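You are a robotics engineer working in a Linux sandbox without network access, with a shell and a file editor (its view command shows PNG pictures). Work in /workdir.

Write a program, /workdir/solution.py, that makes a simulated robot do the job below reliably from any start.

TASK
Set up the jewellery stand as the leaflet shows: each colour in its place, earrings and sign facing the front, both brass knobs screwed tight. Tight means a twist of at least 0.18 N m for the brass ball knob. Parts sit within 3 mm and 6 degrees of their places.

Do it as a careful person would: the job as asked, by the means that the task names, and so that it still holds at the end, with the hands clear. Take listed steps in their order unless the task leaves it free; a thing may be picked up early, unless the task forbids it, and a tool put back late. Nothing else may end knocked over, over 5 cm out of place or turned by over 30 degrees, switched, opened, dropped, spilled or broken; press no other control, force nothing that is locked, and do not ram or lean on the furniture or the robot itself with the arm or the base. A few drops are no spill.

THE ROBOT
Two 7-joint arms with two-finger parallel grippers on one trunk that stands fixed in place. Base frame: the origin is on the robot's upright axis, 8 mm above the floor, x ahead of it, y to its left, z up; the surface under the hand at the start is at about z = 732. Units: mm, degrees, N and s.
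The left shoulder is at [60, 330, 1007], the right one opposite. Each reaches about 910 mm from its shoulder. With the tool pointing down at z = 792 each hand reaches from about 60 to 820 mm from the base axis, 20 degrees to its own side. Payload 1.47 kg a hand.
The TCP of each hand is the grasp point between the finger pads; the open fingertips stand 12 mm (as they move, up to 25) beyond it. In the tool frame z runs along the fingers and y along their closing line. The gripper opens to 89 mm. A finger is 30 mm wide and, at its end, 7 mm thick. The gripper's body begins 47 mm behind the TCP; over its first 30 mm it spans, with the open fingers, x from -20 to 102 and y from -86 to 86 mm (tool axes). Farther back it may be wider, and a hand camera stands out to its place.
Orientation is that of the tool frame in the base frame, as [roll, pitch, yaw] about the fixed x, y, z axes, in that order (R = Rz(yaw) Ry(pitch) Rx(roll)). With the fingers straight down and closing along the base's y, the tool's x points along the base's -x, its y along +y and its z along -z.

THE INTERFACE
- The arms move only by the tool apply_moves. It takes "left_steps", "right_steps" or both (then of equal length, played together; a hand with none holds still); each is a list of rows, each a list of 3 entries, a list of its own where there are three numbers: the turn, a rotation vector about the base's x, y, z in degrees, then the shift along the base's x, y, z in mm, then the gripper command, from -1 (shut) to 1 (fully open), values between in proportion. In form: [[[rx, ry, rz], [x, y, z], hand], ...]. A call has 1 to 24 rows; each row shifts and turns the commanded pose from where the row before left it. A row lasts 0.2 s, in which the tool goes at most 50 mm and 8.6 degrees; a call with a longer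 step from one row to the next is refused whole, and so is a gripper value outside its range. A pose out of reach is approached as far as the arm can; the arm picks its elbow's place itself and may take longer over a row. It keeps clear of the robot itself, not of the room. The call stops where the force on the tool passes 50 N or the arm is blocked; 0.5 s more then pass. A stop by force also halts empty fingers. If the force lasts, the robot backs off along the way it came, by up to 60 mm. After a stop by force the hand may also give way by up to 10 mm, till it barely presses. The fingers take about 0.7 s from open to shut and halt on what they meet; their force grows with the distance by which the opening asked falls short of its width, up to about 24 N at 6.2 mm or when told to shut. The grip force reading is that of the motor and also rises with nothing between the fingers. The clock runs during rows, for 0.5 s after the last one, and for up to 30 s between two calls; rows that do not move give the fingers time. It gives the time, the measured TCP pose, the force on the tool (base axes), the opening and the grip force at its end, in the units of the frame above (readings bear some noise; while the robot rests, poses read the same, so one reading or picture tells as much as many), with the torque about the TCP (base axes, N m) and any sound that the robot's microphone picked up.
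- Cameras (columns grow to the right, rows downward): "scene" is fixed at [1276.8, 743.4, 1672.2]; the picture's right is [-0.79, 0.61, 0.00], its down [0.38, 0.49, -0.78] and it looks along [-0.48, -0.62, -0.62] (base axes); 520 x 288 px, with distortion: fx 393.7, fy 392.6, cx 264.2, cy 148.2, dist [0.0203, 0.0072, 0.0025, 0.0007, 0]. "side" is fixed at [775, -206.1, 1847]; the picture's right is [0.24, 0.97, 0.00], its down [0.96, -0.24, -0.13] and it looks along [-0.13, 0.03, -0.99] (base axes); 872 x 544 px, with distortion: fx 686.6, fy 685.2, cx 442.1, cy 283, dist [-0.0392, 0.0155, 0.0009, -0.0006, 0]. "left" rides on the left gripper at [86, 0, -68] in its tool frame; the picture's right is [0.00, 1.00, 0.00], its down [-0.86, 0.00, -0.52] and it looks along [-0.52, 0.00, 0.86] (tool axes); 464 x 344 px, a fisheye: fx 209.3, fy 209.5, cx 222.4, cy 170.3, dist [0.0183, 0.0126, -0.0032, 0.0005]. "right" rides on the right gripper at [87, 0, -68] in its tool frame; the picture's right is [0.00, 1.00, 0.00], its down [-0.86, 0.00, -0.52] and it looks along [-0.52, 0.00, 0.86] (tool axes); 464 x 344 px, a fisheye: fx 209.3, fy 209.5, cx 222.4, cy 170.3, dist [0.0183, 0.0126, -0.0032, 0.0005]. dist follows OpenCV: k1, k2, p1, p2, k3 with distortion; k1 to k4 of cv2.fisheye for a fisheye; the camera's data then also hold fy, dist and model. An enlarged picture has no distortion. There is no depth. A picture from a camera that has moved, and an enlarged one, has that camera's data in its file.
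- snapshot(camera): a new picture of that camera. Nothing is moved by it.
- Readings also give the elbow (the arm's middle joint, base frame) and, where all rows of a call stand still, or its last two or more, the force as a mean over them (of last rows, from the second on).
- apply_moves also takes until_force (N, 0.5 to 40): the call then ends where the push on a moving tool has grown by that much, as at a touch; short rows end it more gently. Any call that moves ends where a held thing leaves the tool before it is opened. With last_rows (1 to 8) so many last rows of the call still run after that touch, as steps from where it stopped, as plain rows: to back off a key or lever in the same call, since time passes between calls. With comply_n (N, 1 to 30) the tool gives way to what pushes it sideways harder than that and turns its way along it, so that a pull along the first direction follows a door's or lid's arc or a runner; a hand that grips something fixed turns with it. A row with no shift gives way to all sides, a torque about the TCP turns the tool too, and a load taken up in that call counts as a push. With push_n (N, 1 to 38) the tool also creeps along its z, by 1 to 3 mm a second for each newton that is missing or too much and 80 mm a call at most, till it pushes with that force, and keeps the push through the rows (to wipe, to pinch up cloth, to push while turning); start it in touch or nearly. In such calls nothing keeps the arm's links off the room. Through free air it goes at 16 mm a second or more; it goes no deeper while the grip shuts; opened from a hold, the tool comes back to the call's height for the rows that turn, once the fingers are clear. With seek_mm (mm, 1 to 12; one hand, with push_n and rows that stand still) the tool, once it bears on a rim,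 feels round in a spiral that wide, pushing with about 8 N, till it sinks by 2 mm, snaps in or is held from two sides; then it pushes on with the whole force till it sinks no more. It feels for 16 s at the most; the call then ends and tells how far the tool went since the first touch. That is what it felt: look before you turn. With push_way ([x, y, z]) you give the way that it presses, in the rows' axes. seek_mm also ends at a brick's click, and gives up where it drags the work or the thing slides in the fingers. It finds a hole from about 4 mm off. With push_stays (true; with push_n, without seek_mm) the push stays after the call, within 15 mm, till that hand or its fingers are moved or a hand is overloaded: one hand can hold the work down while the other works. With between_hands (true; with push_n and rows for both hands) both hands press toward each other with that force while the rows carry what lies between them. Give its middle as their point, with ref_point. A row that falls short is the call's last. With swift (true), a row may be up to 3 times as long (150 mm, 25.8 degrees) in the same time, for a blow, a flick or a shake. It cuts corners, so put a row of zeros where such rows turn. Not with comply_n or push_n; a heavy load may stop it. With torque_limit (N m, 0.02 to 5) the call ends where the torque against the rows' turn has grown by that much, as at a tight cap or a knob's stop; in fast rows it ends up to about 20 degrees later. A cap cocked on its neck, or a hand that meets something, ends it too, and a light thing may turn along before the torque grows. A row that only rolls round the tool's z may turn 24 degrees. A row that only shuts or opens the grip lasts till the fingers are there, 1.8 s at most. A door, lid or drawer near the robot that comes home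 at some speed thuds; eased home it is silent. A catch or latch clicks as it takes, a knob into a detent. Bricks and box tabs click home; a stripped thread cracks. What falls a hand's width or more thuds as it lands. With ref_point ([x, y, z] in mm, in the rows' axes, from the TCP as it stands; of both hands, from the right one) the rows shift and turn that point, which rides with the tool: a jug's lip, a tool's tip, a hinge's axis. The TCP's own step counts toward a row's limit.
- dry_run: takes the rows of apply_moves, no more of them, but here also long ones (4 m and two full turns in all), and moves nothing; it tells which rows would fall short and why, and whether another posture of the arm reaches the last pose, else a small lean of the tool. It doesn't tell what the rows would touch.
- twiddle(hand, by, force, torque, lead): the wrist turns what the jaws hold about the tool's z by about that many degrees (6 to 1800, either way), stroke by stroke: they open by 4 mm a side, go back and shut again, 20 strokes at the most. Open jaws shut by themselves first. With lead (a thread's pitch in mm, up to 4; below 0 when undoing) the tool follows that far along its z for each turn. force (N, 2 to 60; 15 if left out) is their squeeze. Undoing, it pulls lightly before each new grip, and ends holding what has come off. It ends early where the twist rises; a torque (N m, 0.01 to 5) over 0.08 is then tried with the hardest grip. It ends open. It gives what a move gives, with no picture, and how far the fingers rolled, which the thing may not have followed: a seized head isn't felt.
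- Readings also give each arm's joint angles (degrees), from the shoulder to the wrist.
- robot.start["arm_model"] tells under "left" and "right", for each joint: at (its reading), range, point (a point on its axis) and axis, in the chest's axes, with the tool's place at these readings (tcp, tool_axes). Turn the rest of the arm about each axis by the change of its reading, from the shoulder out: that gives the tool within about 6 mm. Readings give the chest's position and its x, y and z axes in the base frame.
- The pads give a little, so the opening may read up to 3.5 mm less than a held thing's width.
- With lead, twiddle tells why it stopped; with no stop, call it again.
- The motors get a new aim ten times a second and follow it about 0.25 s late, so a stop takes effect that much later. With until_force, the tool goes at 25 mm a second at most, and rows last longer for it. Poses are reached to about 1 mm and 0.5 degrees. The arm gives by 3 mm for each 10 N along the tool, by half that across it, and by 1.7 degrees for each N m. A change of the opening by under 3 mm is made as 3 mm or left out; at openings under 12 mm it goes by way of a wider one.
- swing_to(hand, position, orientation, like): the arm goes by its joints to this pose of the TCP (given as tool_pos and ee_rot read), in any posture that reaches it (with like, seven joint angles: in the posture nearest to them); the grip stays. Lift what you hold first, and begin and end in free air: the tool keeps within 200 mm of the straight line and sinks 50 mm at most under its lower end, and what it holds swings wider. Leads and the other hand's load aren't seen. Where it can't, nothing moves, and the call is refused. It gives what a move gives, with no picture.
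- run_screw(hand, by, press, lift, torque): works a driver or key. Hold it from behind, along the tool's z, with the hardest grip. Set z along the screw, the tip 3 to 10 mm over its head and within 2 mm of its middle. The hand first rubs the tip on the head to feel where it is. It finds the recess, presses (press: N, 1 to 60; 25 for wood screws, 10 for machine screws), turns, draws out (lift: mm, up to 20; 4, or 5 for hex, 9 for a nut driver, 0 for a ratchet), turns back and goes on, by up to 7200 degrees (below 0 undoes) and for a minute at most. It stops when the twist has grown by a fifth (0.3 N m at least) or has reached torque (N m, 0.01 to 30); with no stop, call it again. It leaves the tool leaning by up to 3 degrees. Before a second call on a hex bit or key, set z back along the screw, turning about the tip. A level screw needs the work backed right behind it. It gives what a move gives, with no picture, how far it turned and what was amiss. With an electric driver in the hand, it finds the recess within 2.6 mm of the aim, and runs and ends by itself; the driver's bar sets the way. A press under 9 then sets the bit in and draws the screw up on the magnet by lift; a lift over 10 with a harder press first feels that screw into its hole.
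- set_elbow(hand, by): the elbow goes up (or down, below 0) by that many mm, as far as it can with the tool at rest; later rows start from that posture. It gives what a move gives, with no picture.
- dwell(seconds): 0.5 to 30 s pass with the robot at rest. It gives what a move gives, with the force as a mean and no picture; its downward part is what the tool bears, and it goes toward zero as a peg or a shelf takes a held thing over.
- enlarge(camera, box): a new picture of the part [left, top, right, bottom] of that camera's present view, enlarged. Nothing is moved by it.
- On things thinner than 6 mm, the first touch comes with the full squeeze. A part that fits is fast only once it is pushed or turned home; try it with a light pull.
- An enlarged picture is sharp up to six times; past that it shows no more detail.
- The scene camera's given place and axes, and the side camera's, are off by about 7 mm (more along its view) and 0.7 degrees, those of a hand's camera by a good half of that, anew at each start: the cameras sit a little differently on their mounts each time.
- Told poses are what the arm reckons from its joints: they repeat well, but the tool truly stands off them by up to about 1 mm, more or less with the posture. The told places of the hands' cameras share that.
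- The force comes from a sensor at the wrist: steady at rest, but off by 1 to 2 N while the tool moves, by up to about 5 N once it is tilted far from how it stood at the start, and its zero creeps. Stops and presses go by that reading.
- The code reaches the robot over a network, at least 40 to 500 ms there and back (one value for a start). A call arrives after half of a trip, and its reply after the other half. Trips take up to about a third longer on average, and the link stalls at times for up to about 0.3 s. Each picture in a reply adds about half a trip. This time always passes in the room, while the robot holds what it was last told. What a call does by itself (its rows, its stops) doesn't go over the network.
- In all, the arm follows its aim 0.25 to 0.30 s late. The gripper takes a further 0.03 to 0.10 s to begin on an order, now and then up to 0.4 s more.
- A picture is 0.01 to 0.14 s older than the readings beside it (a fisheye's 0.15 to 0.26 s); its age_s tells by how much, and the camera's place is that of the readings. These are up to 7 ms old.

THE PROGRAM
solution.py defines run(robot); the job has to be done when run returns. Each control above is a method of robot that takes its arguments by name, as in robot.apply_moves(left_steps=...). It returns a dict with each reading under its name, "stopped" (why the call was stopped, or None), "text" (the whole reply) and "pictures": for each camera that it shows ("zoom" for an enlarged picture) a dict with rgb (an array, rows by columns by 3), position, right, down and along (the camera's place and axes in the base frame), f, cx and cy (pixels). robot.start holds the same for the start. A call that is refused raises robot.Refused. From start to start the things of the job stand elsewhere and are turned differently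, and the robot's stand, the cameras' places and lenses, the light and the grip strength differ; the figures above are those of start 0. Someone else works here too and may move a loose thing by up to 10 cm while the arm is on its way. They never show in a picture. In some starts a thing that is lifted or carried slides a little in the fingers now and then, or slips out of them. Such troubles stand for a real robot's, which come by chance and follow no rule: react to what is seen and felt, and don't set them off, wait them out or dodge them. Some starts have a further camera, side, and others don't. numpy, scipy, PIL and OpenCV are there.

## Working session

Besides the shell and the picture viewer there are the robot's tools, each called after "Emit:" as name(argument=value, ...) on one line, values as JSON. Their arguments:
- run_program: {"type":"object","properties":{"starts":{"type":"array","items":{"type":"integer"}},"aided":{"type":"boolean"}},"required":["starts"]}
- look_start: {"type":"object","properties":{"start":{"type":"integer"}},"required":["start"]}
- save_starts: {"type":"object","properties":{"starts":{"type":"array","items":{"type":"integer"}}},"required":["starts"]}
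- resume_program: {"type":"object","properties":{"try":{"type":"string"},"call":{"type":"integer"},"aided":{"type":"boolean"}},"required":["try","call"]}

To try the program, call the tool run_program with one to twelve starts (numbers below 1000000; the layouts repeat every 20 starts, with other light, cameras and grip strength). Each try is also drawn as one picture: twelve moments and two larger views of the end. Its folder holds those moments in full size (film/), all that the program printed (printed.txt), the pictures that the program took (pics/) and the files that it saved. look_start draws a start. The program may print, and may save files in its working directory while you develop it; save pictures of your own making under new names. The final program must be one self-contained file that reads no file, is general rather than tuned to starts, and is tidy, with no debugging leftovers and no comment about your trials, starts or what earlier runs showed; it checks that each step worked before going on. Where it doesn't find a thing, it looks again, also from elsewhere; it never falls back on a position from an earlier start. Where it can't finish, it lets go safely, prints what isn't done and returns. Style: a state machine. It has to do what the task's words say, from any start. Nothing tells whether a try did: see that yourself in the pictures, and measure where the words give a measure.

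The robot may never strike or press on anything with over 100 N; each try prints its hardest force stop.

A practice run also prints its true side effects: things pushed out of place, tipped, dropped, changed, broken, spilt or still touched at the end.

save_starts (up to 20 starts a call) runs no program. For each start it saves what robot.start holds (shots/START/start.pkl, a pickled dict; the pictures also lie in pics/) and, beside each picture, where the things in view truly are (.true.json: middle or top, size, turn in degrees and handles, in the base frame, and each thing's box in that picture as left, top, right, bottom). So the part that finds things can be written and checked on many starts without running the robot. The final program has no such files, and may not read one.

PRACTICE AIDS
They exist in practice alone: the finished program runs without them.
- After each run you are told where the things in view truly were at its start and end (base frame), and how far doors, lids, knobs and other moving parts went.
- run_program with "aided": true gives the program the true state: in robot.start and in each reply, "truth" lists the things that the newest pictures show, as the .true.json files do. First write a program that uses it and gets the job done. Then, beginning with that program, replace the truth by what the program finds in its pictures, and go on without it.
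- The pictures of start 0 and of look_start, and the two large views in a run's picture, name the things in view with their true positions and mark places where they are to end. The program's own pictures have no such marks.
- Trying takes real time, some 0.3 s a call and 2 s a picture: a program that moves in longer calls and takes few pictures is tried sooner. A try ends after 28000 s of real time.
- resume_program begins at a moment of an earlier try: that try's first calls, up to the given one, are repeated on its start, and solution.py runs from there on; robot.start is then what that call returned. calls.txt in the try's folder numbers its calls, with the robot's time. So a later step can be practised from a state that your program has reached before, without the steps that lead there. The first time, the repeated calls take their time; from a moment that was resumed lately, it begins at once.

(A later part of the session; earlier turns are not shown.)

View /workdir/v/a.png

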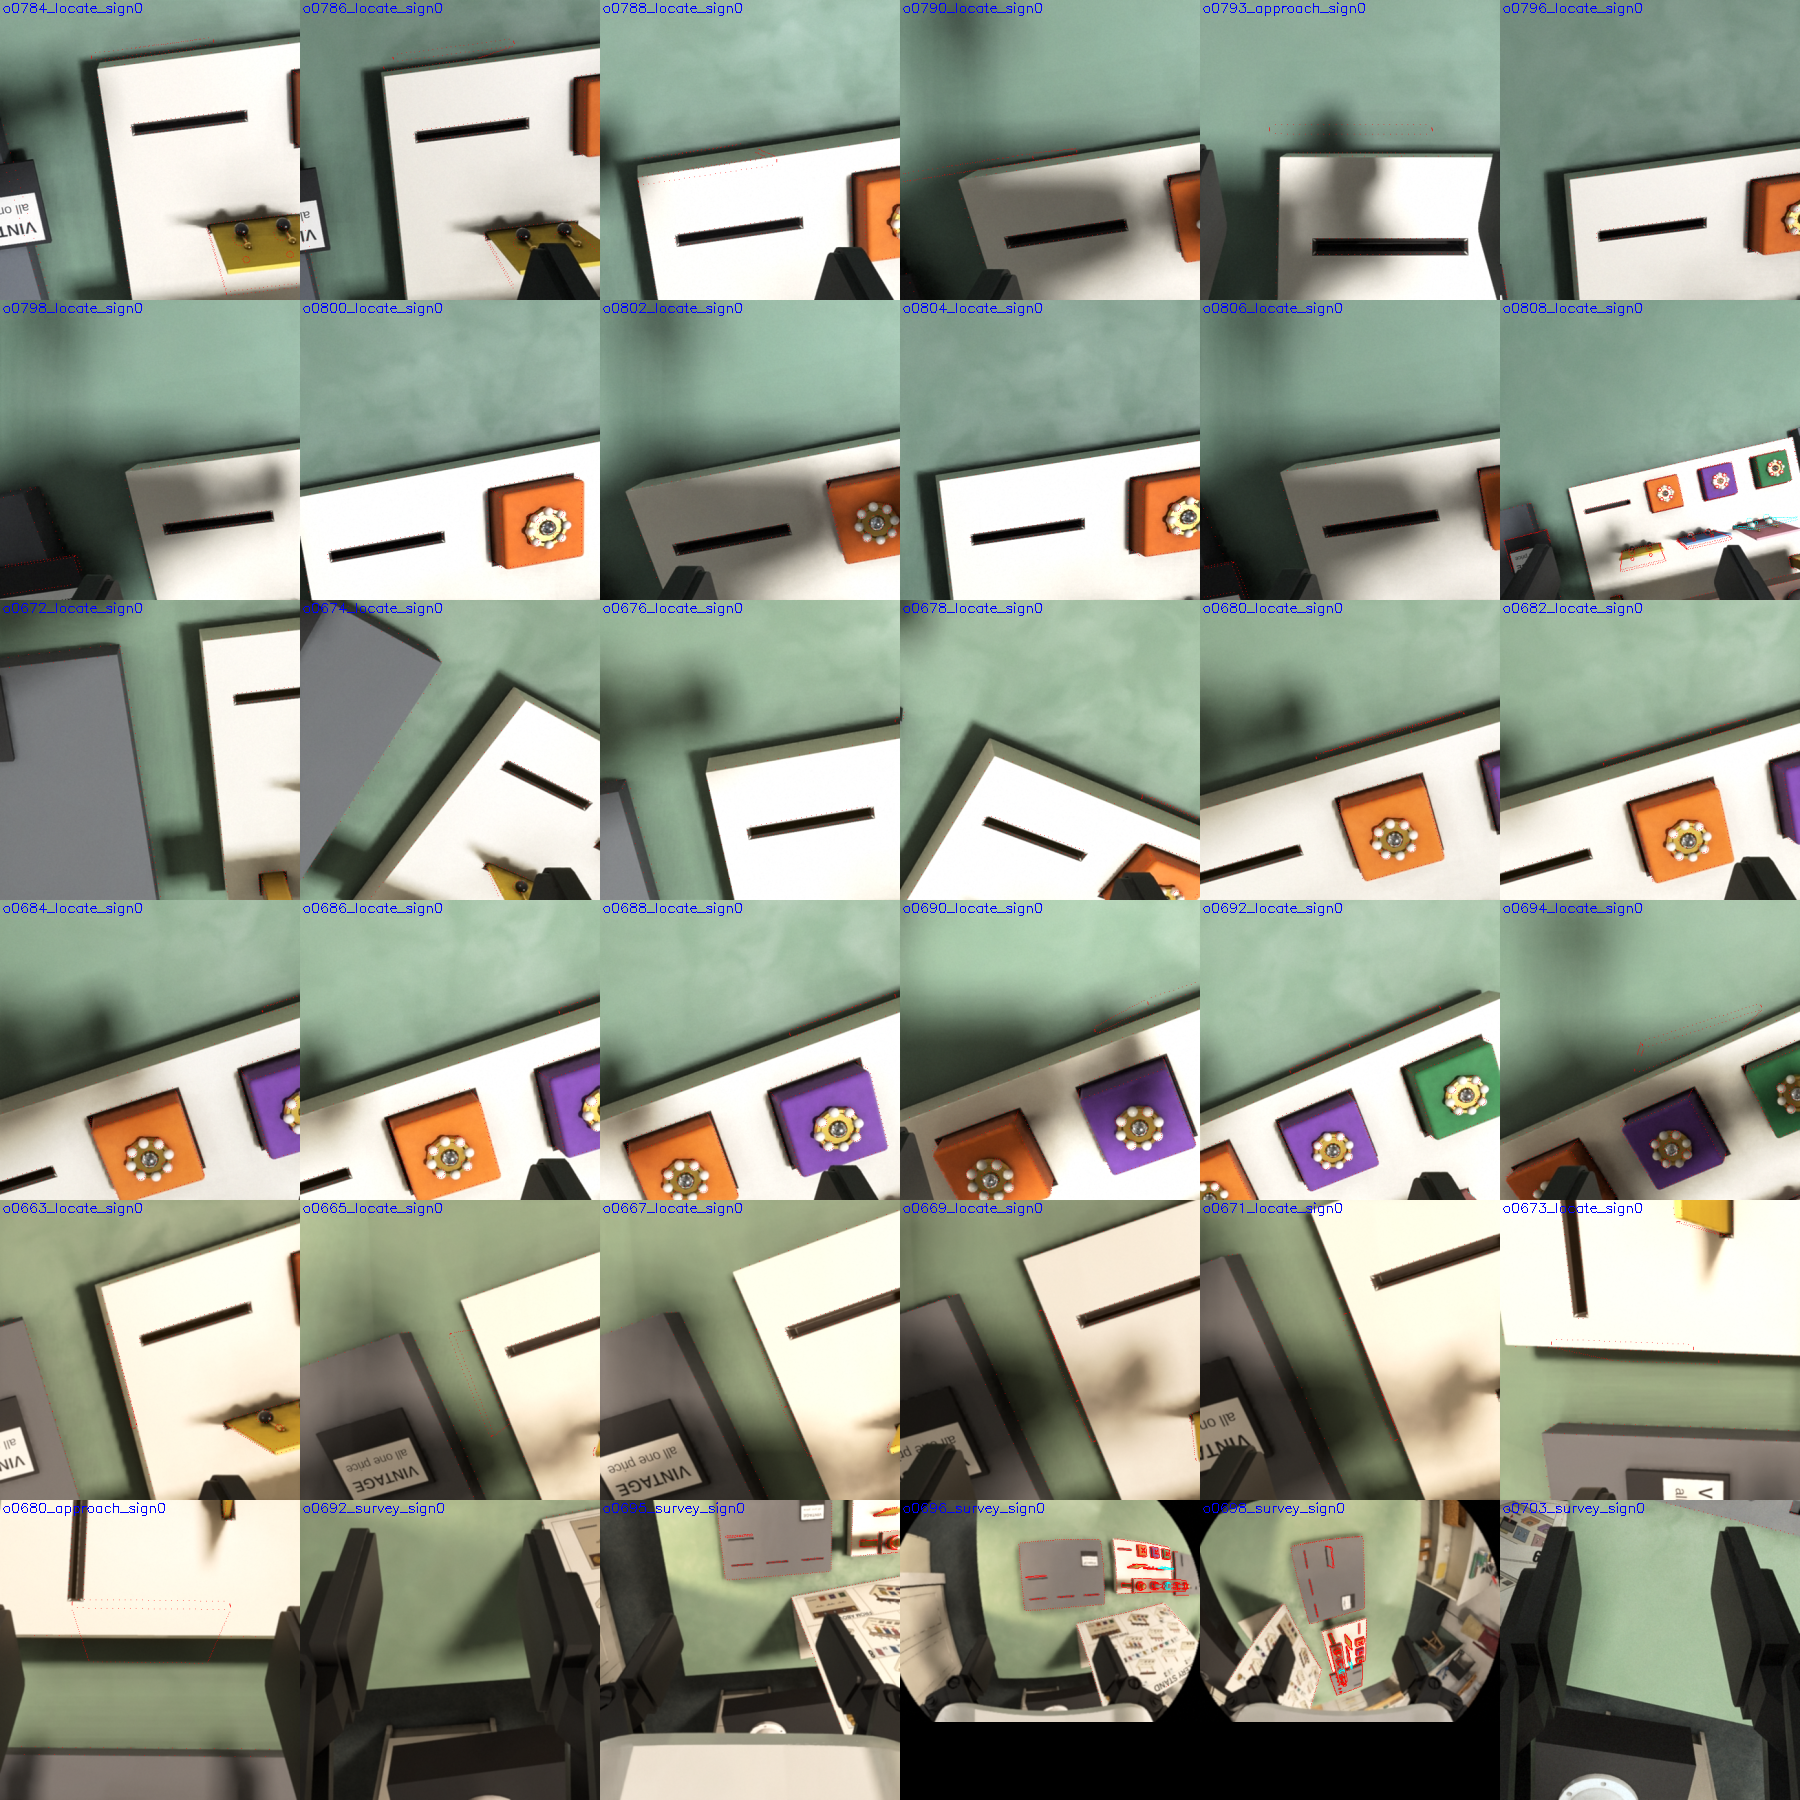

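```bash
cd /workdir && wc -l src/*.py && cat src/35_scene.py
```

```text
   224 src/10_geometry.py
   214 src/20_kit.py
   329 src/30_pictures.py
   425 src/35_scene.py
    95 src/40_arm.py
   328 src/45_hand.py
   451 src/50_plan.py
   125 src/55_look.py
   416 src/60_job.py
  2607 total
# ---------------------------------------------------------------------------
# The scene: where things are, and how they are found in pictures
# ---------------------------------------------------------------------------

SURE, LIKELY, FAINT = 0.6, 0.45, 0.3


@dataclass(eq=False)
class Thing:
    kind: str
    colour: str
    pose: np.ndarray = None
    doubtful: bool = False  # Whether a plate has fallen, and its front has not been seen well since it stands again.

    @property
    def shape(self):
        return SHAPES[self.kind]

    @property
    def middle(self):
        return apply(self.pose, self.shape.middle)

    def __str__(self):
        return f"{self.colour} {self.kind}"


def centred(shape, orientation, point):
    """The pose with that orientation that has the shape's middle at the point."""
    return shift(*(point - apply(orientation, shape.middle))) @ orientation


@functools.lru_cache(maxsize=None)
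def attitudes(kind, leaning):
    """The orientations in which to look for a part: those in which it rests, or all that there are."""
    def round_trip(period, step):
        return np.linspace(0, period, max(1, round(period / step)), endpoint=False)

    if leaning:
        return [turn(yaw * Z) @ turn(tilt * Y) @ turn(spin * Z) for tilt in range(10, 180, 20)
                for yaw in round_trip(360, 20 / np.sin(np.radians(tilt))) for spin in round_trip(SYMMETRY[kind], 22)]
    step = np.clip(np.degrees(4 / SHAPES[kind].radius), 4, 20)
    return [turn(yaw * Z) @ turn(tilt * Y) for tilt, period in RESTS[kind] for yaw in round_trip(period, step)]


class Scene:
    def __init__(self):
        self.table = NOMINAL_TABLE
        self.fixed = {kind: Thing(kind, "grey" if "tray" in kind else "cream") for kind in (*BOARDS, "leaflet")}
        self.plinth, self.leaflet = self.fixed["plinth"], self.fixed["leaflet"]
        self.boards = [self.fixed[kind] for kind in BOARDS]
        kinds = {"post": ["gold"] * 2, "bridge": ["walnut"], "knob": ["gold"] * 2, "cone": ["grey"] * 3,
                 **LEAFLET_COLOURS, "sign": ["black"]}
        self.parts = [Thing(kind, colour) for kind, colours in kinds.items() for colour in colours]

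    def known(self, *but):
        return [t for t in (*self.fixed.values(), *self.parts) if t.pose is not None and t not in but]

    def solids(self, *but):
        return [(thing.shape, thing.pose) for thing in self.known(*but)]

    def without(self, *parts):
        scene = copy.copy(self)
        scene.parts = [part for part in self.parts if part not in parts]
        return scene

    @property
    def row(self):
        """The plinth's frame, turned round if need be so that its x points away from the robot."""
        return self.plinth.pose @ turn(180 * Z * (self.plinth.pose[0, 0] < 0))

    def places(self, kind):
        """The poses in which the stand holds parts of a kind."""
        return [self.plinth.pose @ shift(*place) for place in PLACES[kind]]

    def is_built_in(self, part):
        return part.pose is not None and any(norm((place - part.pose)[:3, 3]) < 7 for place in self.places(part.kind))

    def borne(self, kind, place):
        """Whether the part that bears a place on the stand is there already."""
        return FITS[kind][0] == "plinth" or any(
            part.kind == FITS[kind][0] and self.is_built_in(part)
            and part.shape.distance(apply(inverse(part.pose), place[None, :3, 3]))[0] < 7 for part in self.parts)

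    def tray_of(self, kind):
        return self.fixed["frame tray" if kind in ("post", "bridge", "knob", "cone") else "jewellery tray"]

    def tray_seats(self, kind):
        """The poses in which their tray holds parts of a kind."""
        return [self.tray_of(kind).pose @ shift(*place) for place in TRAY_SEATS.get(kind, ())]

    def seats(self, kind):
        """All the poses in which a tray or the stand can hold a part. A card also fits into the sign's slot."""
        return self.tray_seats(kind) + self.places(kind) + self.places("sign") * (kind == "card")

    def seat_of(self, kind, pose):
        """The seat in which a part with this pose sits, or None."""
        foot = apply(pose, 2 * SHAPES[kind].middle * Z * (kind in SLOTTED and pose[2, 2] < 0))
        return next((seat for seat in self.seats(kind) if norm(seat[:3, 3] - foot) < 6), None)

    def ground(self, points):
        """The height of the table, tray or plinth under each point."""
        heights = np.full(len(points), self.table)
        for board in self.known(self.leaflet, *self.parts):
            local = apply(inverse(board.pose), points)
            for corners in board.shape.corners:
                over = ((local > corners.min(0)) & (local < corners.max(0)))[:, :2].all(1)
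                heights[over] = board.pose[2, 3] + corners[:, 2].max()
        return heights

    def board_under(self, pose):
        return next((board for board in self.boards
                     if (np.abs(apply(inverse(board.pose), pose[:3, 3])) < board.shape.half_size)[:2].all()), None)

    def gap_below(self, shape, pose):
        points = apply(pose, np.vstack([shape.cloud, shape.points]))
        return float((points[:, 2] - self.ground(points)).min())

    def landings(self, shape, orientation, picture, ray):
        """The poses along a line of sight in which a shape touches the table, a tray or the plinth."""
        lowest = self.table - apply(centred(shape, orientation, np.zeros(3)), shape.cloud)[:, 2].min()
        poses = [centred(shape, orientation, picture.at_height(ray, lowest + level))
                 for level in np.arange(0, PLINTH_TOP + 1, 2)]
        return [pose for pose in poses if abs(self.gap_below(shape, pose)) < 1.5] or poses[:1]

    def tidied(self, thing, pose):
        """The plainest of the poses that look the same: flat on the ground if nearly so, a round part's y level."""
        shape = thing.shape
        if thing.kind in ("ring", "bridge") and pose[2, 2] < 0:
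            pose = pose @ turn(180 * Y, shape.middle)
        if tilt_of(pose) < 60 / shape.radius and thing.kind in STANDING:
            pose = turn(swing(pose[:3, 2], Z), apply(pose, shape.middle)) @ pose
        if thing.kind in SLOTTED and abs(pose[2, 0]) > 0.998:
            pose = turn(swing(pose[:3, 0], pose[2, 0] * Z), apply(pose, shape.middle)) @ pose
        seat = self.seat_of(thing.kind, pose)
        if thing.kind == "post" and seat is not None and tilt_of(pose) < 6:  # Gripped askew, it would jam in its socket.
            pose = centred(shape, seat, apply(pose, shape.middle))
        height = self.gap_below(shape, pose) if seat is None else (pose - seat)[2, 3]
        if abs(height) < 2.4:
            pose = shift(z=-height) @ pose
        if SYMMETRY[thing.kind]:
            return pose
        board = min(self.boards, key=lambda b: b.shape.distance(apply(inverse(b.pose), pose[None, :3, 3]))[0])
        level = np.cross(Z, pose[:3, 2]) if tilt_of(pose) > 8 else board.pose[:3, 1]
        return pose @ turn((heading(level @ pose[:3, :3]) - 90) * Z)

    def rate(self, thing, pose, pictures):
        """How well the pictures bear out that a thing has this pose (0 to 1)."""
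        solids, colour = self.solids(thing), thing.colour
        if colour == "grey" and pose[2, 3] > self.table + POST_SHOULDER:  # The bridge throws its colour on a cone.
            colour = "tinged"
        scores, weights = np.transpose([likeness(p, thing.shape, colour, pose, solids) for p in pictures])
        return float(scores @ weights / max(weights.sum(), 0.5))

    def is_mirage(self, plate, pose):
        """Whether a pose would sink a plate into the ground, or lay it on a corner or a pocket of a board."""
        middle, outline = apply(pose, [plate.shape.middle]), apply(pose, plate.shape.skin)
        rims = np.vstack([apply(board.pose, board.shape.points) for board in self.boards])
        shared = (norm(outline[:, None, :2] - rims[:, :2]).min(1) < 5).mean()
        return middle[0, 2] < self.ground(middle)[0] - 0.5 or (abs(pose[2, 0]) > 0.9 and shared > 0.45)

    def overlaps(self, thing, pose):
        if thing.kind == "sign" and self.is_mirage(thing, pose):
            return True
        points = apply(pose, thing.shape.middle + 0.8 * (thing.shape.points - thing.shape.middle))
        return any((shape.distance(apply(inverse(place), points)) < 0).mean() > 0.3
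                   for shape, place in self.solids(thing, *self.boards))

    def find_fixed(self, thing, pictures, middle, reach, yaws):
        """Look for the plinth, a tray or the leaflet. Returns how well the best pose is borne out, and that pose."""
        shape, guesses = thing.shape, []
        middle = np.array([*middle[:2], self.table + shape.middle[2]])
        for picture in pictures:
            finder = Finder(picture, middle, reach + shape.radius, 4.0)
            slid = [(*finder.slide(shape, thing.colour, centred(shape, turn(yaw * Z), middle), reach), yaw)
                    for yaw in yaws]
            guesses += [centred(shape, turn(yaw * Z), picture.at_height(ray, middle[2]))
                        for _, ray, yaw in sorted(slid, key=lambda entry: -entry[0])[:2]]
        solids, rise = self.solids(thing), 20 if thing is self.plinth else 2
        poses = [fit(pictures, shape, guess, solids, 16, rise) for guess in guesses]
        if thing is self.plinth:
            poses += [pose @ turn(180 * Z) for pose in poses]

        def support(pose):
            scores, counts = np.transpose([edge_support(p, shape, fit([p], shape, pose, solids, 4, 10, 1), solids)
                                           for p in pictures])
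            return float(scores @ counts / max(counts.sum(), 120))

        return max(((support(pose), pose) for pose in poses), key=lambda entry: entry[0])

    def find_leaflet(self, pictures, reach):
        """Look for the leaflet, which stands between the robot and the plinth."""
        shape = self.leaflet.shape

        def support(pose, slack):
            scores, counts = np.transpose([edge_support(picture, shape, pose, [], slack) for picture in pictures])
            return float(scores @ counts / max(counts.sum(), 60))

        guesses = [self.row @ shift(x, y) @ turn(yaw * Z) for x in range(-230, -110, 20)
                   for y in both_ways(range(30, reach, 30)) for yaw in (-8, 0, 8)]
        guesses.sort(key=lambda pose: -support(pose, 8))
        poses = [fit(pictures, shape, guess, [], 16, 0.1) for guess in guesses[:8]]
        return max(((support(pose, 2), pose) for pose in poses), key=lambda entry: entry[0])

    def guesses(self, thing, picture, middle, reach, leaning):
        """Scores and rough poses of a loose part that a picture may show within reach mm of a point."""
        shape, orientations, found = thing.shape, attitudes(thing.kind, leaning), []
        spots = 3 if leaning else 70 if thing.colour in ("grey", "black") else 8
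        beneath = self.parts * (leaning and thing.kind in SLOTTED)
        middle, near = np.array([*middle[:2], self.table + TRAY_TOP]), max(18.0, 0.8 * shape.radius)
        finder = Finder(picture, middle, reach + shape.radius, max(1.0, shape.radius / 60),
                        self.solids(thing, *self.boards, *beneath))
        for pixel in finder.spots(thing.colour, near, spots):
            point = picture.at_height(finder.view.ray(pixel), middle[2] + 5)
            slid = [(*finder.slide(shape, thing.colour, centred(shape, o, point), near), o) for o in orientations]
            slid.sort(key=lambda entry: -entry[0])
            least = 0.8 * slid[0][0]
            for _ in range(3):
                found += slid[:1]
                slid = [entry for entry in slid if entry[0] > least and angle(entry[2][:3, 2], found[-1][2][:3, 2]) > 35]
        found.sort(key=lambda entry: -entry[0])
        distinct = [(score, ray, o) for rank, (score, ray, o) in enumerate(found)
                    if not any(angle(ray, other) < 0.7 and angle(o[:3, 2], p[:3, 2]) < 10 for _, other, p in found[:rank])]
        return [(score, pose) for score, ray, orientation in distinct[:8]
                for pose in self.landings(shape, orientation, picture, ray)]

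    def patch_guesses(self, thing, pictures, middle):
        """Rough poses in which a part near a point covers just the patch of its colour in all the pictures."""
        shape, found = thing.shape, []
        patches = [picture.patch(thing.colour, middle, shape.radius) for picture in pictures]
        if any(patch is None or cv2.contourArea(patch) < 30 for patch in patches):
            return []
        rays = [picture.ray(cv2.minEnclosingCircle(patch)[0]) for picture, patch in zip(pictures, patches)]
        across = [np.eye(3) - np.outer(ray, ray) for ray in rays]
        point = np.linalg.pinv(sum(across)) @ sum(matrix @ picture.eye for matrix, picture in zip(across, pictures))

        def pose_of(values, orientation):
            return centred(shape, turn(2 * values[3:]) @ orientation, point + values[:3])

        def misfit(*guess):
            corners = apply(pose_of(*guess), shape.corners[0] if len(shape.trim) else shape.cloud)
            hulls = [cv2.convexHull(np.float32(picture.project(corners))) for picture in pictures]
            return sum(cv2.contourArea(hull) - 2 * cv2.intersectConvexConvex(hull, patch)[0]
                       for hull, patch in zip(hulls, patches))

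        for orientation in sorted(attitudes(thing.kind, True), key=functools.partial(misfit, np.zeros(6)))[:10]:
            values = minimize(misfit, np.zeros(6), (orientation,), "Nelder-Mead",
                              options={"initial_simplex": 4 * np.eye(7, 6), "maxfev": 250}).x
            found.append(pose_of(values, orientation))
        return found

    def best_of(self, thing, poses, pictures):
        rated = [(self.rate(thing, pose, pictures), pose) for pose in poses if not self.overlaps(thing, pose)]
        return max(rated, key=lambda entry: entry[0], default=(0.0, None))

    def find_in(self, thing, pictures, seat):
        """Look for a part in a seat, in which it has some play. Returns the best rating and its pose."""
        guesses = [seat] + [shift(z=5) @ seat] * (thing.kind == "knob")
        if thing.kind in SLOTTED:
            guesses = [seat @ turn(lean * Y, 5 * Z) for lean in both_ways((2, 4, SLOT_PLAY, 1.5 * SLOT_PLAY))]
            guesses += [seat @ shift(0, 2 * side, 5.7) @ turn(12 * side * X) for side in (1, -1)]
        spin = 0.7 if thing.kind in SLOTTED else 3.0
        return self.best_of(thing, [fit(pictures, thing.shape, guess, self.solids(thing), near, 0.7, 1.5, spin)
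                                    for guess in guesses for near in (1.6, 4)], pictures)

    def refind(self, thing, picture):
        """Rate a part where it was just seen, and correct its pose, though not along the line of sight."""
        spin, tilt = 3 if SYMMETRY[thing.kind] else 0.01, 0.3 if thing.kind in SLOTTED else 0.01
        pose = fit([picture], thing.shape, thing.pose, self.solids(thing), 2.5, 0.01, tilt, spin)
        sight = unit(picture.eye - thing.middle)
        along = (apply(pose, thing.shape.middle) - thing.middle) @ sight
        return self.rate(thing, pose, [picture]), shift(*-along * sight[:2]) @ pose

    def find_seated(self, thing, pictures, middle, reach):
        """Look for a part in the seats near a point. Returns the best rating and its pose."""
        return max((self.find_in(thing, pictures, seat) for seat in self.seats(thing.kind)
                    if norm((seat[:3, 3] - middle)[:2]) < reach and not self.overlaps(thing, seat)),
                   key=lambda entry: entry[0], default=(0.0, None))

    def orient(self, plate, pictures, before):
        """Choose among the poses of a card or the sign that have the same outline."""
        shape, solids = plate.shape, self.solids(plate)

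        def facing(picture, pose):
            return 90 - angle(picture.eye - plate.middle, pose[:3, 0])

        def evidence(pose):
            """What the edges on its front say; where they say nothing, it has most likely toppled by the shorter way."""
            marks = []
            for picture in (one for one in pictures if shape.balls or facing(one, pose) > 12):
                inner = np.abs(picture.outline(shape, pose, solids)[0] - shape.middle) < shape.half_size - 2
                marks.extend(edge_matches(picture, shape, pose, solids, 0.4)[0][inner[:, 1:].all(1)])
            return sum(marks) - 0.25 * len(marks) - norm(turn_between(before, pose)) / 25

        upright = tilt_of(plate.pose) < 15
        if plate.doubtful or not upright:
            plate.pose = max((plate.pose @ turn(180 * axis, shape.middle * Z) for axis in (0 * X, X, Y, Z)), key=evidence)
            plate.doubtful = not (upright and max(facing(picture, plate.pose) for picture in pictures) > 20)
        elif self.rate(plate, plate.pose @ turn(180 * Z), pictures) > 1.12 * self.rate(plate, plate.pose, pictures):
            plate.pose, plate.doubtful = plate.pose @ turn(180 * Z), True

    def find_loose(self, thing, pictures, middle, reach, leaning=False):
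        """Look for a part that rests, or leans on something, near a point. Returns the best rating and its pose."""
        solids = self.solids(thing)
        guesses = [guess for picture in pictures for guess in self.guesses(thing, picture, middle, reach, leaning)]
        guesses = [pose for _, pose in sorted(guesses, key=lambda entry: -entry[0])]
        level = [fit(pictures, thing.shape, pose, solids, 2.5, 0.7, 1.0) for pose in guesses[:12] if not leaning]
        guesses = guesses[:12] + self.patch_guesses(thing, pictures, middle) if leaning else guesses[:3]
        tilted = [fit(pictures, thing.shape, pose, solids, 4, 3.0, 12.0) for pose in guesses]
        best = self.best_of(thing, level + tilted, pictures)
        if thing.kind not in SLOTTED or not FAINT < best[0] < 0.75:
            return best
        alike = [best[1] @ turn(roll * X, thing.shape.middle) @ turn(flip * Z)
                 for roll in range(0, 360, 90) for flip in (0, 180)]
        alike = [fit(pictures, thing.shape, pose, solids, near, near, 12.0) for pose in alike for near in (4, 10)]
        return self.best_of(thing, [best[1], *alike], pictures)

    def find(self, thing, pictures, middle, reach):
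        """Look for a part within reach mm of a point, in the likelier poses first. Returns a rating and the pose."""
        best = self.find_seated(thing, pictures, middle, reach)
        for leaning, enough in ((False, LIKELY), (True, SURE)):
            if best[0] > enough:
                break
            score, pose = self.find_loose(thing, pictures, middle, reach, leaning)
            if score > best[0] + 0.04 * leaning:
                best = score, pose
        return best

    def room(self, shape, pose, *but, most=12.0):
        """The gap between a shape and the table and the things on it, measured up to most mm."""
        gap = min(most, apply(pose, shape.cloud)[:, 2].min() - self.table)
        for thing in self.known(*but):
            doubt = 4.0 * (thing is self.leaflet)
            if gap > -1:
                gap = gap_between((shape, pose), (thing.shape, thing.pose), gap + doubt) - doubt
        return gap

    def in_the_way(self, part, poses):
        """The other parts that a part would touch in any of these poses, except those that it is built onto."""
        return [other for other in self.known(part, *self.fixed.values())
                if (other.kind == part.kind or not self.is_built_in(other))
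                and any(gap_between((part.shape, pose), (other.shape, other.pose), 3) < 3 for pose in poses)]

    def overshadowed(self):
        """The low parts beside the plinth, which the finished frame would make hard to reach."""
        return [part for part in self.known(*self.fixed.values()) if not self.board_under(part.pose)
                and apply(part.pose, part.shape.cloud)[:, 2].max() < self.table + PLINTH_TOP + 1
                and gap_between((part.shape, part.pose), (self.plinth.shape, self.plinth.pose), 45) < 45]

    def room_for_balls(self, middles, radii, *but):
        """The same for each of several sets of balls."""
        points = middles.reshape(-1, 3)
        gaps = [points[:, 2] - self.table] + [
            thing.shape.distance(apply(inverse(thing.pose), points)) if thing.shape.radius > 50
            else norm(points - thing.middle) - thing.shape.radius for thing in self.known(*but)]
        return (np.min(gaps, axis=0).reshape(middles.shape[:2]) - radii).min(1)

    def anchor(self, board, pictures, *but):
        """Measure a board afresh and shift what lies on it along. Returns that shift, or None if the board is gone."""
        solids, rise = self.solids(board), 1 if board is self.plinth else 0.01
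        guess = shift(z=self.table - board.pose[2, 3]) @ board.pose
        if sum(len(picture.outline(board.shape, guess, solids)[0]) for picture in pictures) < 100:
            return np.eye(4)

        def supports(pose):
            return [edge_support(picture, board.shape, pose, solids)[0] for picture in pictures]

        pose = max((fit(pictures, board.shape, guess, solids, reach, rise, spin=2) for reach in (1.6, 6)),
                   key=lambda pose: sum(supports(pose)))
        if max(supports(pose)) < LIKELY:
            return None
        return self.shift_board(board, pose @ inverse(board.pose), *but)

    def shift_board(self, board, change, *but):
        load = [part for part in self.known(*self.fixed.values(), *but) if self.board_under(part.pose) is board]
        for thing in (board, *load):
            thing.pose = change @ thing.pose
        return change

    def settle(self):
        """Put the plinth back on the table: the height at which a camera has seen it holds for that view alone."""
        self.shift_board(self.plinth, shift(z=self.table - self.plinth.pose[2, 3]))

    def true_place(self, kind, place, pictures):
        """A place on the stand, corrected for the play of the part that bears it."""
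        bearer = FITS[kind][0]
        if bearer == "plinth":
            return place
        drawn = min(self.places(bearer), key=lambda pose: norm((pose - place)[:3, 3]))
        solids = self.solids(*(part for part in self.parts if part.kind == bearer))
        return fit(pictures, SHAPES[bearer], drawn, solids, 1.6, 0.01, spin=0.5) @ inverse(drawn) @ place

    def calibrate(self, cameras, views, finger_views):
        """Measure how the cameras sit on the hands and how far the arms disagree, together with the plinth's place."""
        def unpack(values):
            """The change of the plinth's pose, and for each camera those of its mount and its bias."""
            return shift(*values[:3]) @ turn(values[3] * Z, self.plinth.middle), {
                camera: (shift(*own[:3]) @ turn(own[3:6]), own[6:]) for camera, own in zip(cameras, values[4:].reshape(2, 9))}

        def as_seen(view, values):
            """Where the plinth or the fingers would have to be to look the same without these changes."""
            change, of_cameras = unpack(values)
            (nudge, bias), eye = of_cameras[view.camera], view.pose
            pose = view.tool if view in finger_views else shift(*-bias) @ change @ self.plinth.pose
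            return eye @ inverse(eye @ nudge) @ pose

        sights = [(view, self.plinth.shape, functools.partial(as_seen, view), self.solids(self.plinth)) for view in views]
        sights += [(view, finger_shape(view.opening), functools.partial(as_seen, view), None) for view in finger_views]
        for reach in (6, 1.6):
            change, of_cameras = unpack(adjust(sights, [10, 10, 10, 2, *np.repeat([4, 0.6, 1] * 2, 3)], reach))
            for camera, (nudge, bias) in of_cameras.items():
                camera.mount, camera.bias = camera.mount @ nudge, camera.bias + bias
            self.shift_board(self.plinth, change)
        self.table = self.plinth.pose[2, 3]
        for tray in self.boards[1:]:
            tray.pose[2, 3] = self.table
            tray.pose = fit(views, tray.shape, tray.pose, self.solids(tray), 10, 0.01)

    def balance_colours(self, camera, pictures):
        """Take a camera's colour cast from the trays, which are plain grey."""
        grid, greys = list(itertools.product(range(-90, 91, 10), range(-120, 121, 10), [TRAY_TOP])), [[1, 1, 1]]
        for picture, tray in itertools.product(pictures, self.boards[1:]):
            points = apply(tray.pose, grid)
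            seen = picture.free(points, self.solids(tray)) & (picture.camera is camera)
            greys.extend(np.maximum(sample(picture.rgb, picture.project(points)[None])[0, seen], 1))
        camera.gains = np.float32(np.median([grey[1] / np.array(grey) for grey in greys], axis=0))
```

```bash
cd /workdir && cat src/55_look.py && cat dev.py m48.py m58.py m60.py
```

```text
# ---------------------------------------------------------------------------
# Looking round
# ---------------------------------------------------------------------------


class Lookout:
    """Takes the hand cameras to where they can see, and keeps the scene up to date."""

    def __init__(self, scene, hands):
        self.scene, self.hands = scene, hands

    def nearest_hands(self, point):
        return sorted(self.hands, key=lambda hand: norm(point - hand.arm.shoulder) + 0.2 * norm(point - hand.tool[:3, 3]))

    def view(self, point, radius, earlier, of, by):
        hands = sorted(self.nearest_hands(point), key=lambda hand: hand is not by)
        for hand, farther in itertools.product(hands, (0, 80)):
            viewpoints = hand.viewpoints(point, max(230, 1.7 * radius) + farther, earlier, of)
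            if any(map(hand.try_travel, itertools.islice(viewpoints, 0, 30, 10))):
                hand.open(OPEN)
                return hand.zoom(point, radius)
        raise Setback("no camera gets a view of the place")

    def views(self, point, radius, of=None, by=None):
        """Pictures from two sides of what is round a point: of a certain part, and by a certain hand if it can."""
        first = self.view(point, radius, [], of, by)
        return [first, self.view(point, radius, [first], of, by)]

    def finger_views(self, hand):
        """Pictures of the hand's own fingers, which also tell roughly where its camera sits."""
        views = []
        for opening in (44, OPEN):
            hand.open(opening)
            hand.call("dwell", seconds=0.5)
            views.append(hand.zoom(hand.tool[:3, 3], 0.8 * opening))
        sights = [(view, finger_shape(view.opening), lambda by, tool=view.tool: tool @ shift(*by), None) for view in views]
        hand.camera.mount = shift(*-adjust(sights, [5, 5, 5], 10)) @ hand.camera.mount
        return views

    def find_furniture(self, pictures, reach):
        """Find the plinth, and the trays and the leaflet within reach mm of their places beside it. Returns success."""
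        scene, fresh = self.scene, Scene()
        score, fresh.plinth.pose = fresh.find_fixed(fresh.plinth, pictures, [680, 0], 320, range(0, 360, 4))
        if score < LIKELY:
            return False
        fresh.table, yaws = fresh.plinth.pose[2, 3], heading(fresh.row[:3, 0]) + np.arange(-40, 41, 4)
        for tray, side in zip(fresh.boards[1:], (-1, 1)):
            score, tray.pose = fresh.find_fixed(tray, pictures, apply(fresh.row, 350 * side * Y), reach, yaws)
            tray.pose[2, 3] = fresh.table
            if score < 0.7 * LIKELY:
                return False
        score, fresh.leaflet.pose = fresh.find_leaflet(pictures, reach)
        if score < 0.7 * LIKELY:
            return False
        if scene.plinth.pose is not None:
            fresh.plinth.pose = fresh.row @ inverse(scene.row) @ scene.plinth.pose
            scene.shift_board(scene.plinth, fresh.row @ inverse(scene.row))
        scene.table = fresh.table
        for kind, thing in fresh.fixed.items():
            scene.fixed[kind].pose = thing.pose
        return True

    def survey(self):
        """Find everything on the table, and calibrate the cameras on the way."""
        scene, overviews, fingers = self.scene, [], []
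        for x, y, reach in ((620, 300, 140), (600, 200, 220), (560, 400, 300)):
            for hand in self.hands:
                hand.go(straight(hand.tool, pointing_down([x, y * hand.sign, 1095], -10 * hand.sign, 20)))
                fingers += self.finger_views(hand)
                overviews.append(hand.snapshot())
                hand.go(straight(hand.tool, hand.tool @ turn(-90 * hand.sign * Z)))
                overviews.append(hand.snapshot())
                hand.go(straight(hand.tool, hand.rest))
            if self.find_furniture(overviews, reach):
                break
        else:
            raise Setback("the plinth, its trays and the leaflet were not all found")
        close = {tray.kind: self.views(tray.middle - 20 * X, 215) for tray in scene.boards[1:]}
        close["plinth"] = [view for hand in self.hands for view in self.views(scene.plinth.middle - 20 * X, 200, by=hand)]
        pictures = sum(close.values(), overviews)
        scene.calibrate([hand.camera for hand in self.hands], pictures, fingers)
        scene.leaflet.pose = scene.find_leaflet(overviews, reach)[1]
        for hand in self.hands:
            scene.balance_colours(hand.camera, pictures)
        loose = [part for part in scene.parts if not scene.is_built_in(part)]
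        for part in loose:
            part.pose = None
        for part in sorted(loose, key=lambda part: (part.colour == "grey", -part.shape.radius)):
            tray = scene.tray_of(part.kind)
            score, pose = scene.find(part, close[tray.kind], tray.middle, 250)
            if score > FAINT:
                part.pose = scene.tidied(part, pose)
        for part in loose:
            if part.pose is None:
                self.search(part)

    def locate(self, part, before):
        """Measure the pose of a part from nearby. Returns whether it is about where it was thought to be."""
        scene = self.scene
        for _ in range(3):
            expected = part.middle
            pictures = self.views(expected, part.shape.radius + 30, of=part)
            score, pose = scene.find(part, pictures, expected, 25)
            if score < 0.9 * LIKELY:
                break
            part.pose = scene.tidied(part, pose)
            if part.kind in SLOTTED:
                scene.orient(part, pictures, before)
            if norm((part.middle - expected)[:2]) < 25:
                return True
        return False

    def search(self, part):
        """Look for a part round where it was last seen, and then all over the table. Returns whether it is found."""
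        scene = self.scene
        before = scene.tray_of(part.kind).pose if part.pose is None else part.pose
        last = np.array([*apply(before, part.shape.middle)[:2], scene.table + TRAY_TOP])
        patches = apply(scene.row, list(itertools.product((-70, 130), range(-480, 481, 240), [TRAY_TOP])))
        for middle in [last, *sorted(patches, key=lambda patch: norm(patch - last))]:
            part.pose = None
            score, part.pose = scene.find(part, self.views(middle, 170), middle, 150)
            if score > FAINT and self.locate(part, before):
                return True
        part.pose = None
        return False
from tools import *
import time,sys,os
np.set_printoptions(precision=2,suppress=True,linewidth=170)
def load(g,upto=99):
    for f in sorted(glob.glob('/workdir/src/*.py')):
        if int(os.path.basename(f)[:2])<=upto: exec(compile(open(f).read(),f,'exec'),g)
def draw(pic,items,z=1,col=(0,0,255)):
    im=cv2.resize(np.ascontiguousarray(pic.shot['rgb'][:,:,::-1]),None,fx=z,fy=z,interpolation=cv2.INTER_CUBIC)
    for it in items:
        _,px,_=pic.outline(it[0],it[1],it[2] if len(it)>2 else [])
        for u,v in np.round((px+.5)*z-.5).astype(int): im[v:v+1+(z>1.5),u:u+1+(z>1.5)]=col
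    return im
def toolpose(r,h):
    T=np.eye(4);T[:3,:3]=Rot.from_euler('xyz',r[h+'_ee_rot'],degrees=True).as_matrix();T[:3,3]=r[h+'_tool_pos'];return T
def offline(g,run,name='s.pkl'):
    s=int(run.split('start')[1].split('/')[0]);S=pickle.load(open(f'{run}/{name}','rb'));sc=g['Scene']();sc.table=S['table']
    for k,t in sc.fixed.items(): t.pose=S['fixed'][k]
    for t,p in zip(sc.parts,S['parts']): t.pose=p
    st=S.get('start') or pickle.load(open(f'shots/{s}/start.pkl','rb'))
    cams={h:g['Camera'](st['pictures'][h],toolpose(st,h)) for h in('left','right')}
    for c,m in zip(cams.values(),S['cams']): c.mount,c.gains=m
    return sc,cams,lambda n,h,w=88.9:g['Picture'](loadpic(glob.glob(f'{run}/pics/{n:03d}*.png')[0]),cams[h],w)
def jobat(g,run,n):
    class Un(pickle.Unpickler):
        def persistent_load(self,k): return g[k]
    f=[f for f in sorted(glob.glob(f'/workdir/runs/{run}/j*.pkl')) if int(f[-8:-4])>=n][0]
    job,state,pics=Un(open(f,'rb')).load();cam={h.side:h.camera for h in job.hands}
    return job,{k:g['Picture'](shot,cam[side],w) for k,side,w,shot in pics}
def d(a,b): return np.r_[(b-a)[:3,3],Rot.from_matrix(b[:3,:3]@a[:3,:3].T).as_rotvec(degrees=True)]
from dev import *
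load(globals())
for run,n in [a.split('@') for a in sys.argv[1:]]:
    job,pics=jobat(globals(),run,int(n));job.failed.clear();t0=time.time();P=job.planner();m=P.first_carry(job.place(job.step)) or P.drag(job.place(job.step))
    print(run,n,job.part,m and (m.hand.side,round(m.cost,1),m.manner,m.put.station.pose[:3,3],tilt_of(m.put.station.pose@m.put.variant)),'%.0fs'%(time.time()-t0))
from dev import *
load(globals())
ims=[]
for run,n,ks,wide in [('049_start100',407,(353,355),1),('049_start101',348,(303,305),1),('049_start101',348,(307,309),0),('049_start101',348,(315,317),0),('049_start107',309,(),0),('049_start103',326,(),0),('049_start110',371,(),0),('049_start100',414,(),0),('049_start101',355,(),0),('049_start105',491,(),0)]:
    job,pics=jobat(globals(),run,n);t=job.part;pics=[pics[k] for k in ks] or list(pics.values())[-2:];sc=job.scene
    for p in pics: p.tints={}
    rays=[p.ray(p.size/2) for p in pics];A=[np.eye(3)-np.outer(r,r) for r in rays];m=np.linalg.solve(sum(A),sum(a@p.eye for a,p in zip(A,pics)))
    t.pose=None;t0=time.time();s,p=sc.find(t,pics,m,150 if wide else 25)
    print(run,n,ks,round(s,2),apply(p,t.shape.middle),round(tilt_of(p)),'%.0fs'%(time.time()-t0),flush=True)
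    ims+=[cv2.resize(draw(q,[(t.shape,p)],z=2),(300,300),interpolation=cv2.INTER_AREA) for q in pics]
montage(ims,6,'v/%s.png'%sys.argv[2])
from dev import *
load(globals())
for a in sys.argv[1:]:
    run,n=a.split('@');job,pics=jobat(globals(),run,int(n));t=job.part;pics=list(pics.values())[-2:];sc=job.scene;old=t.pose;t0=time.time()
    s,p=sc.find(t,pics,t.middle,25);t.pose=sc.tidied(t,p);t.doubtful=True;sc.orient(t,pics,sc.tray_of(t.kind).pose)
    print(a,t,round(s,2),t.middle,'tilt %.0f'%tilt_of(t.pose),'front',t.pose[:3,0],'vs old %.0f'%norm(turn_between(old,t.pose)),t.doubtful,'%.0fs'%(time.time()-t0),flush=True)
```

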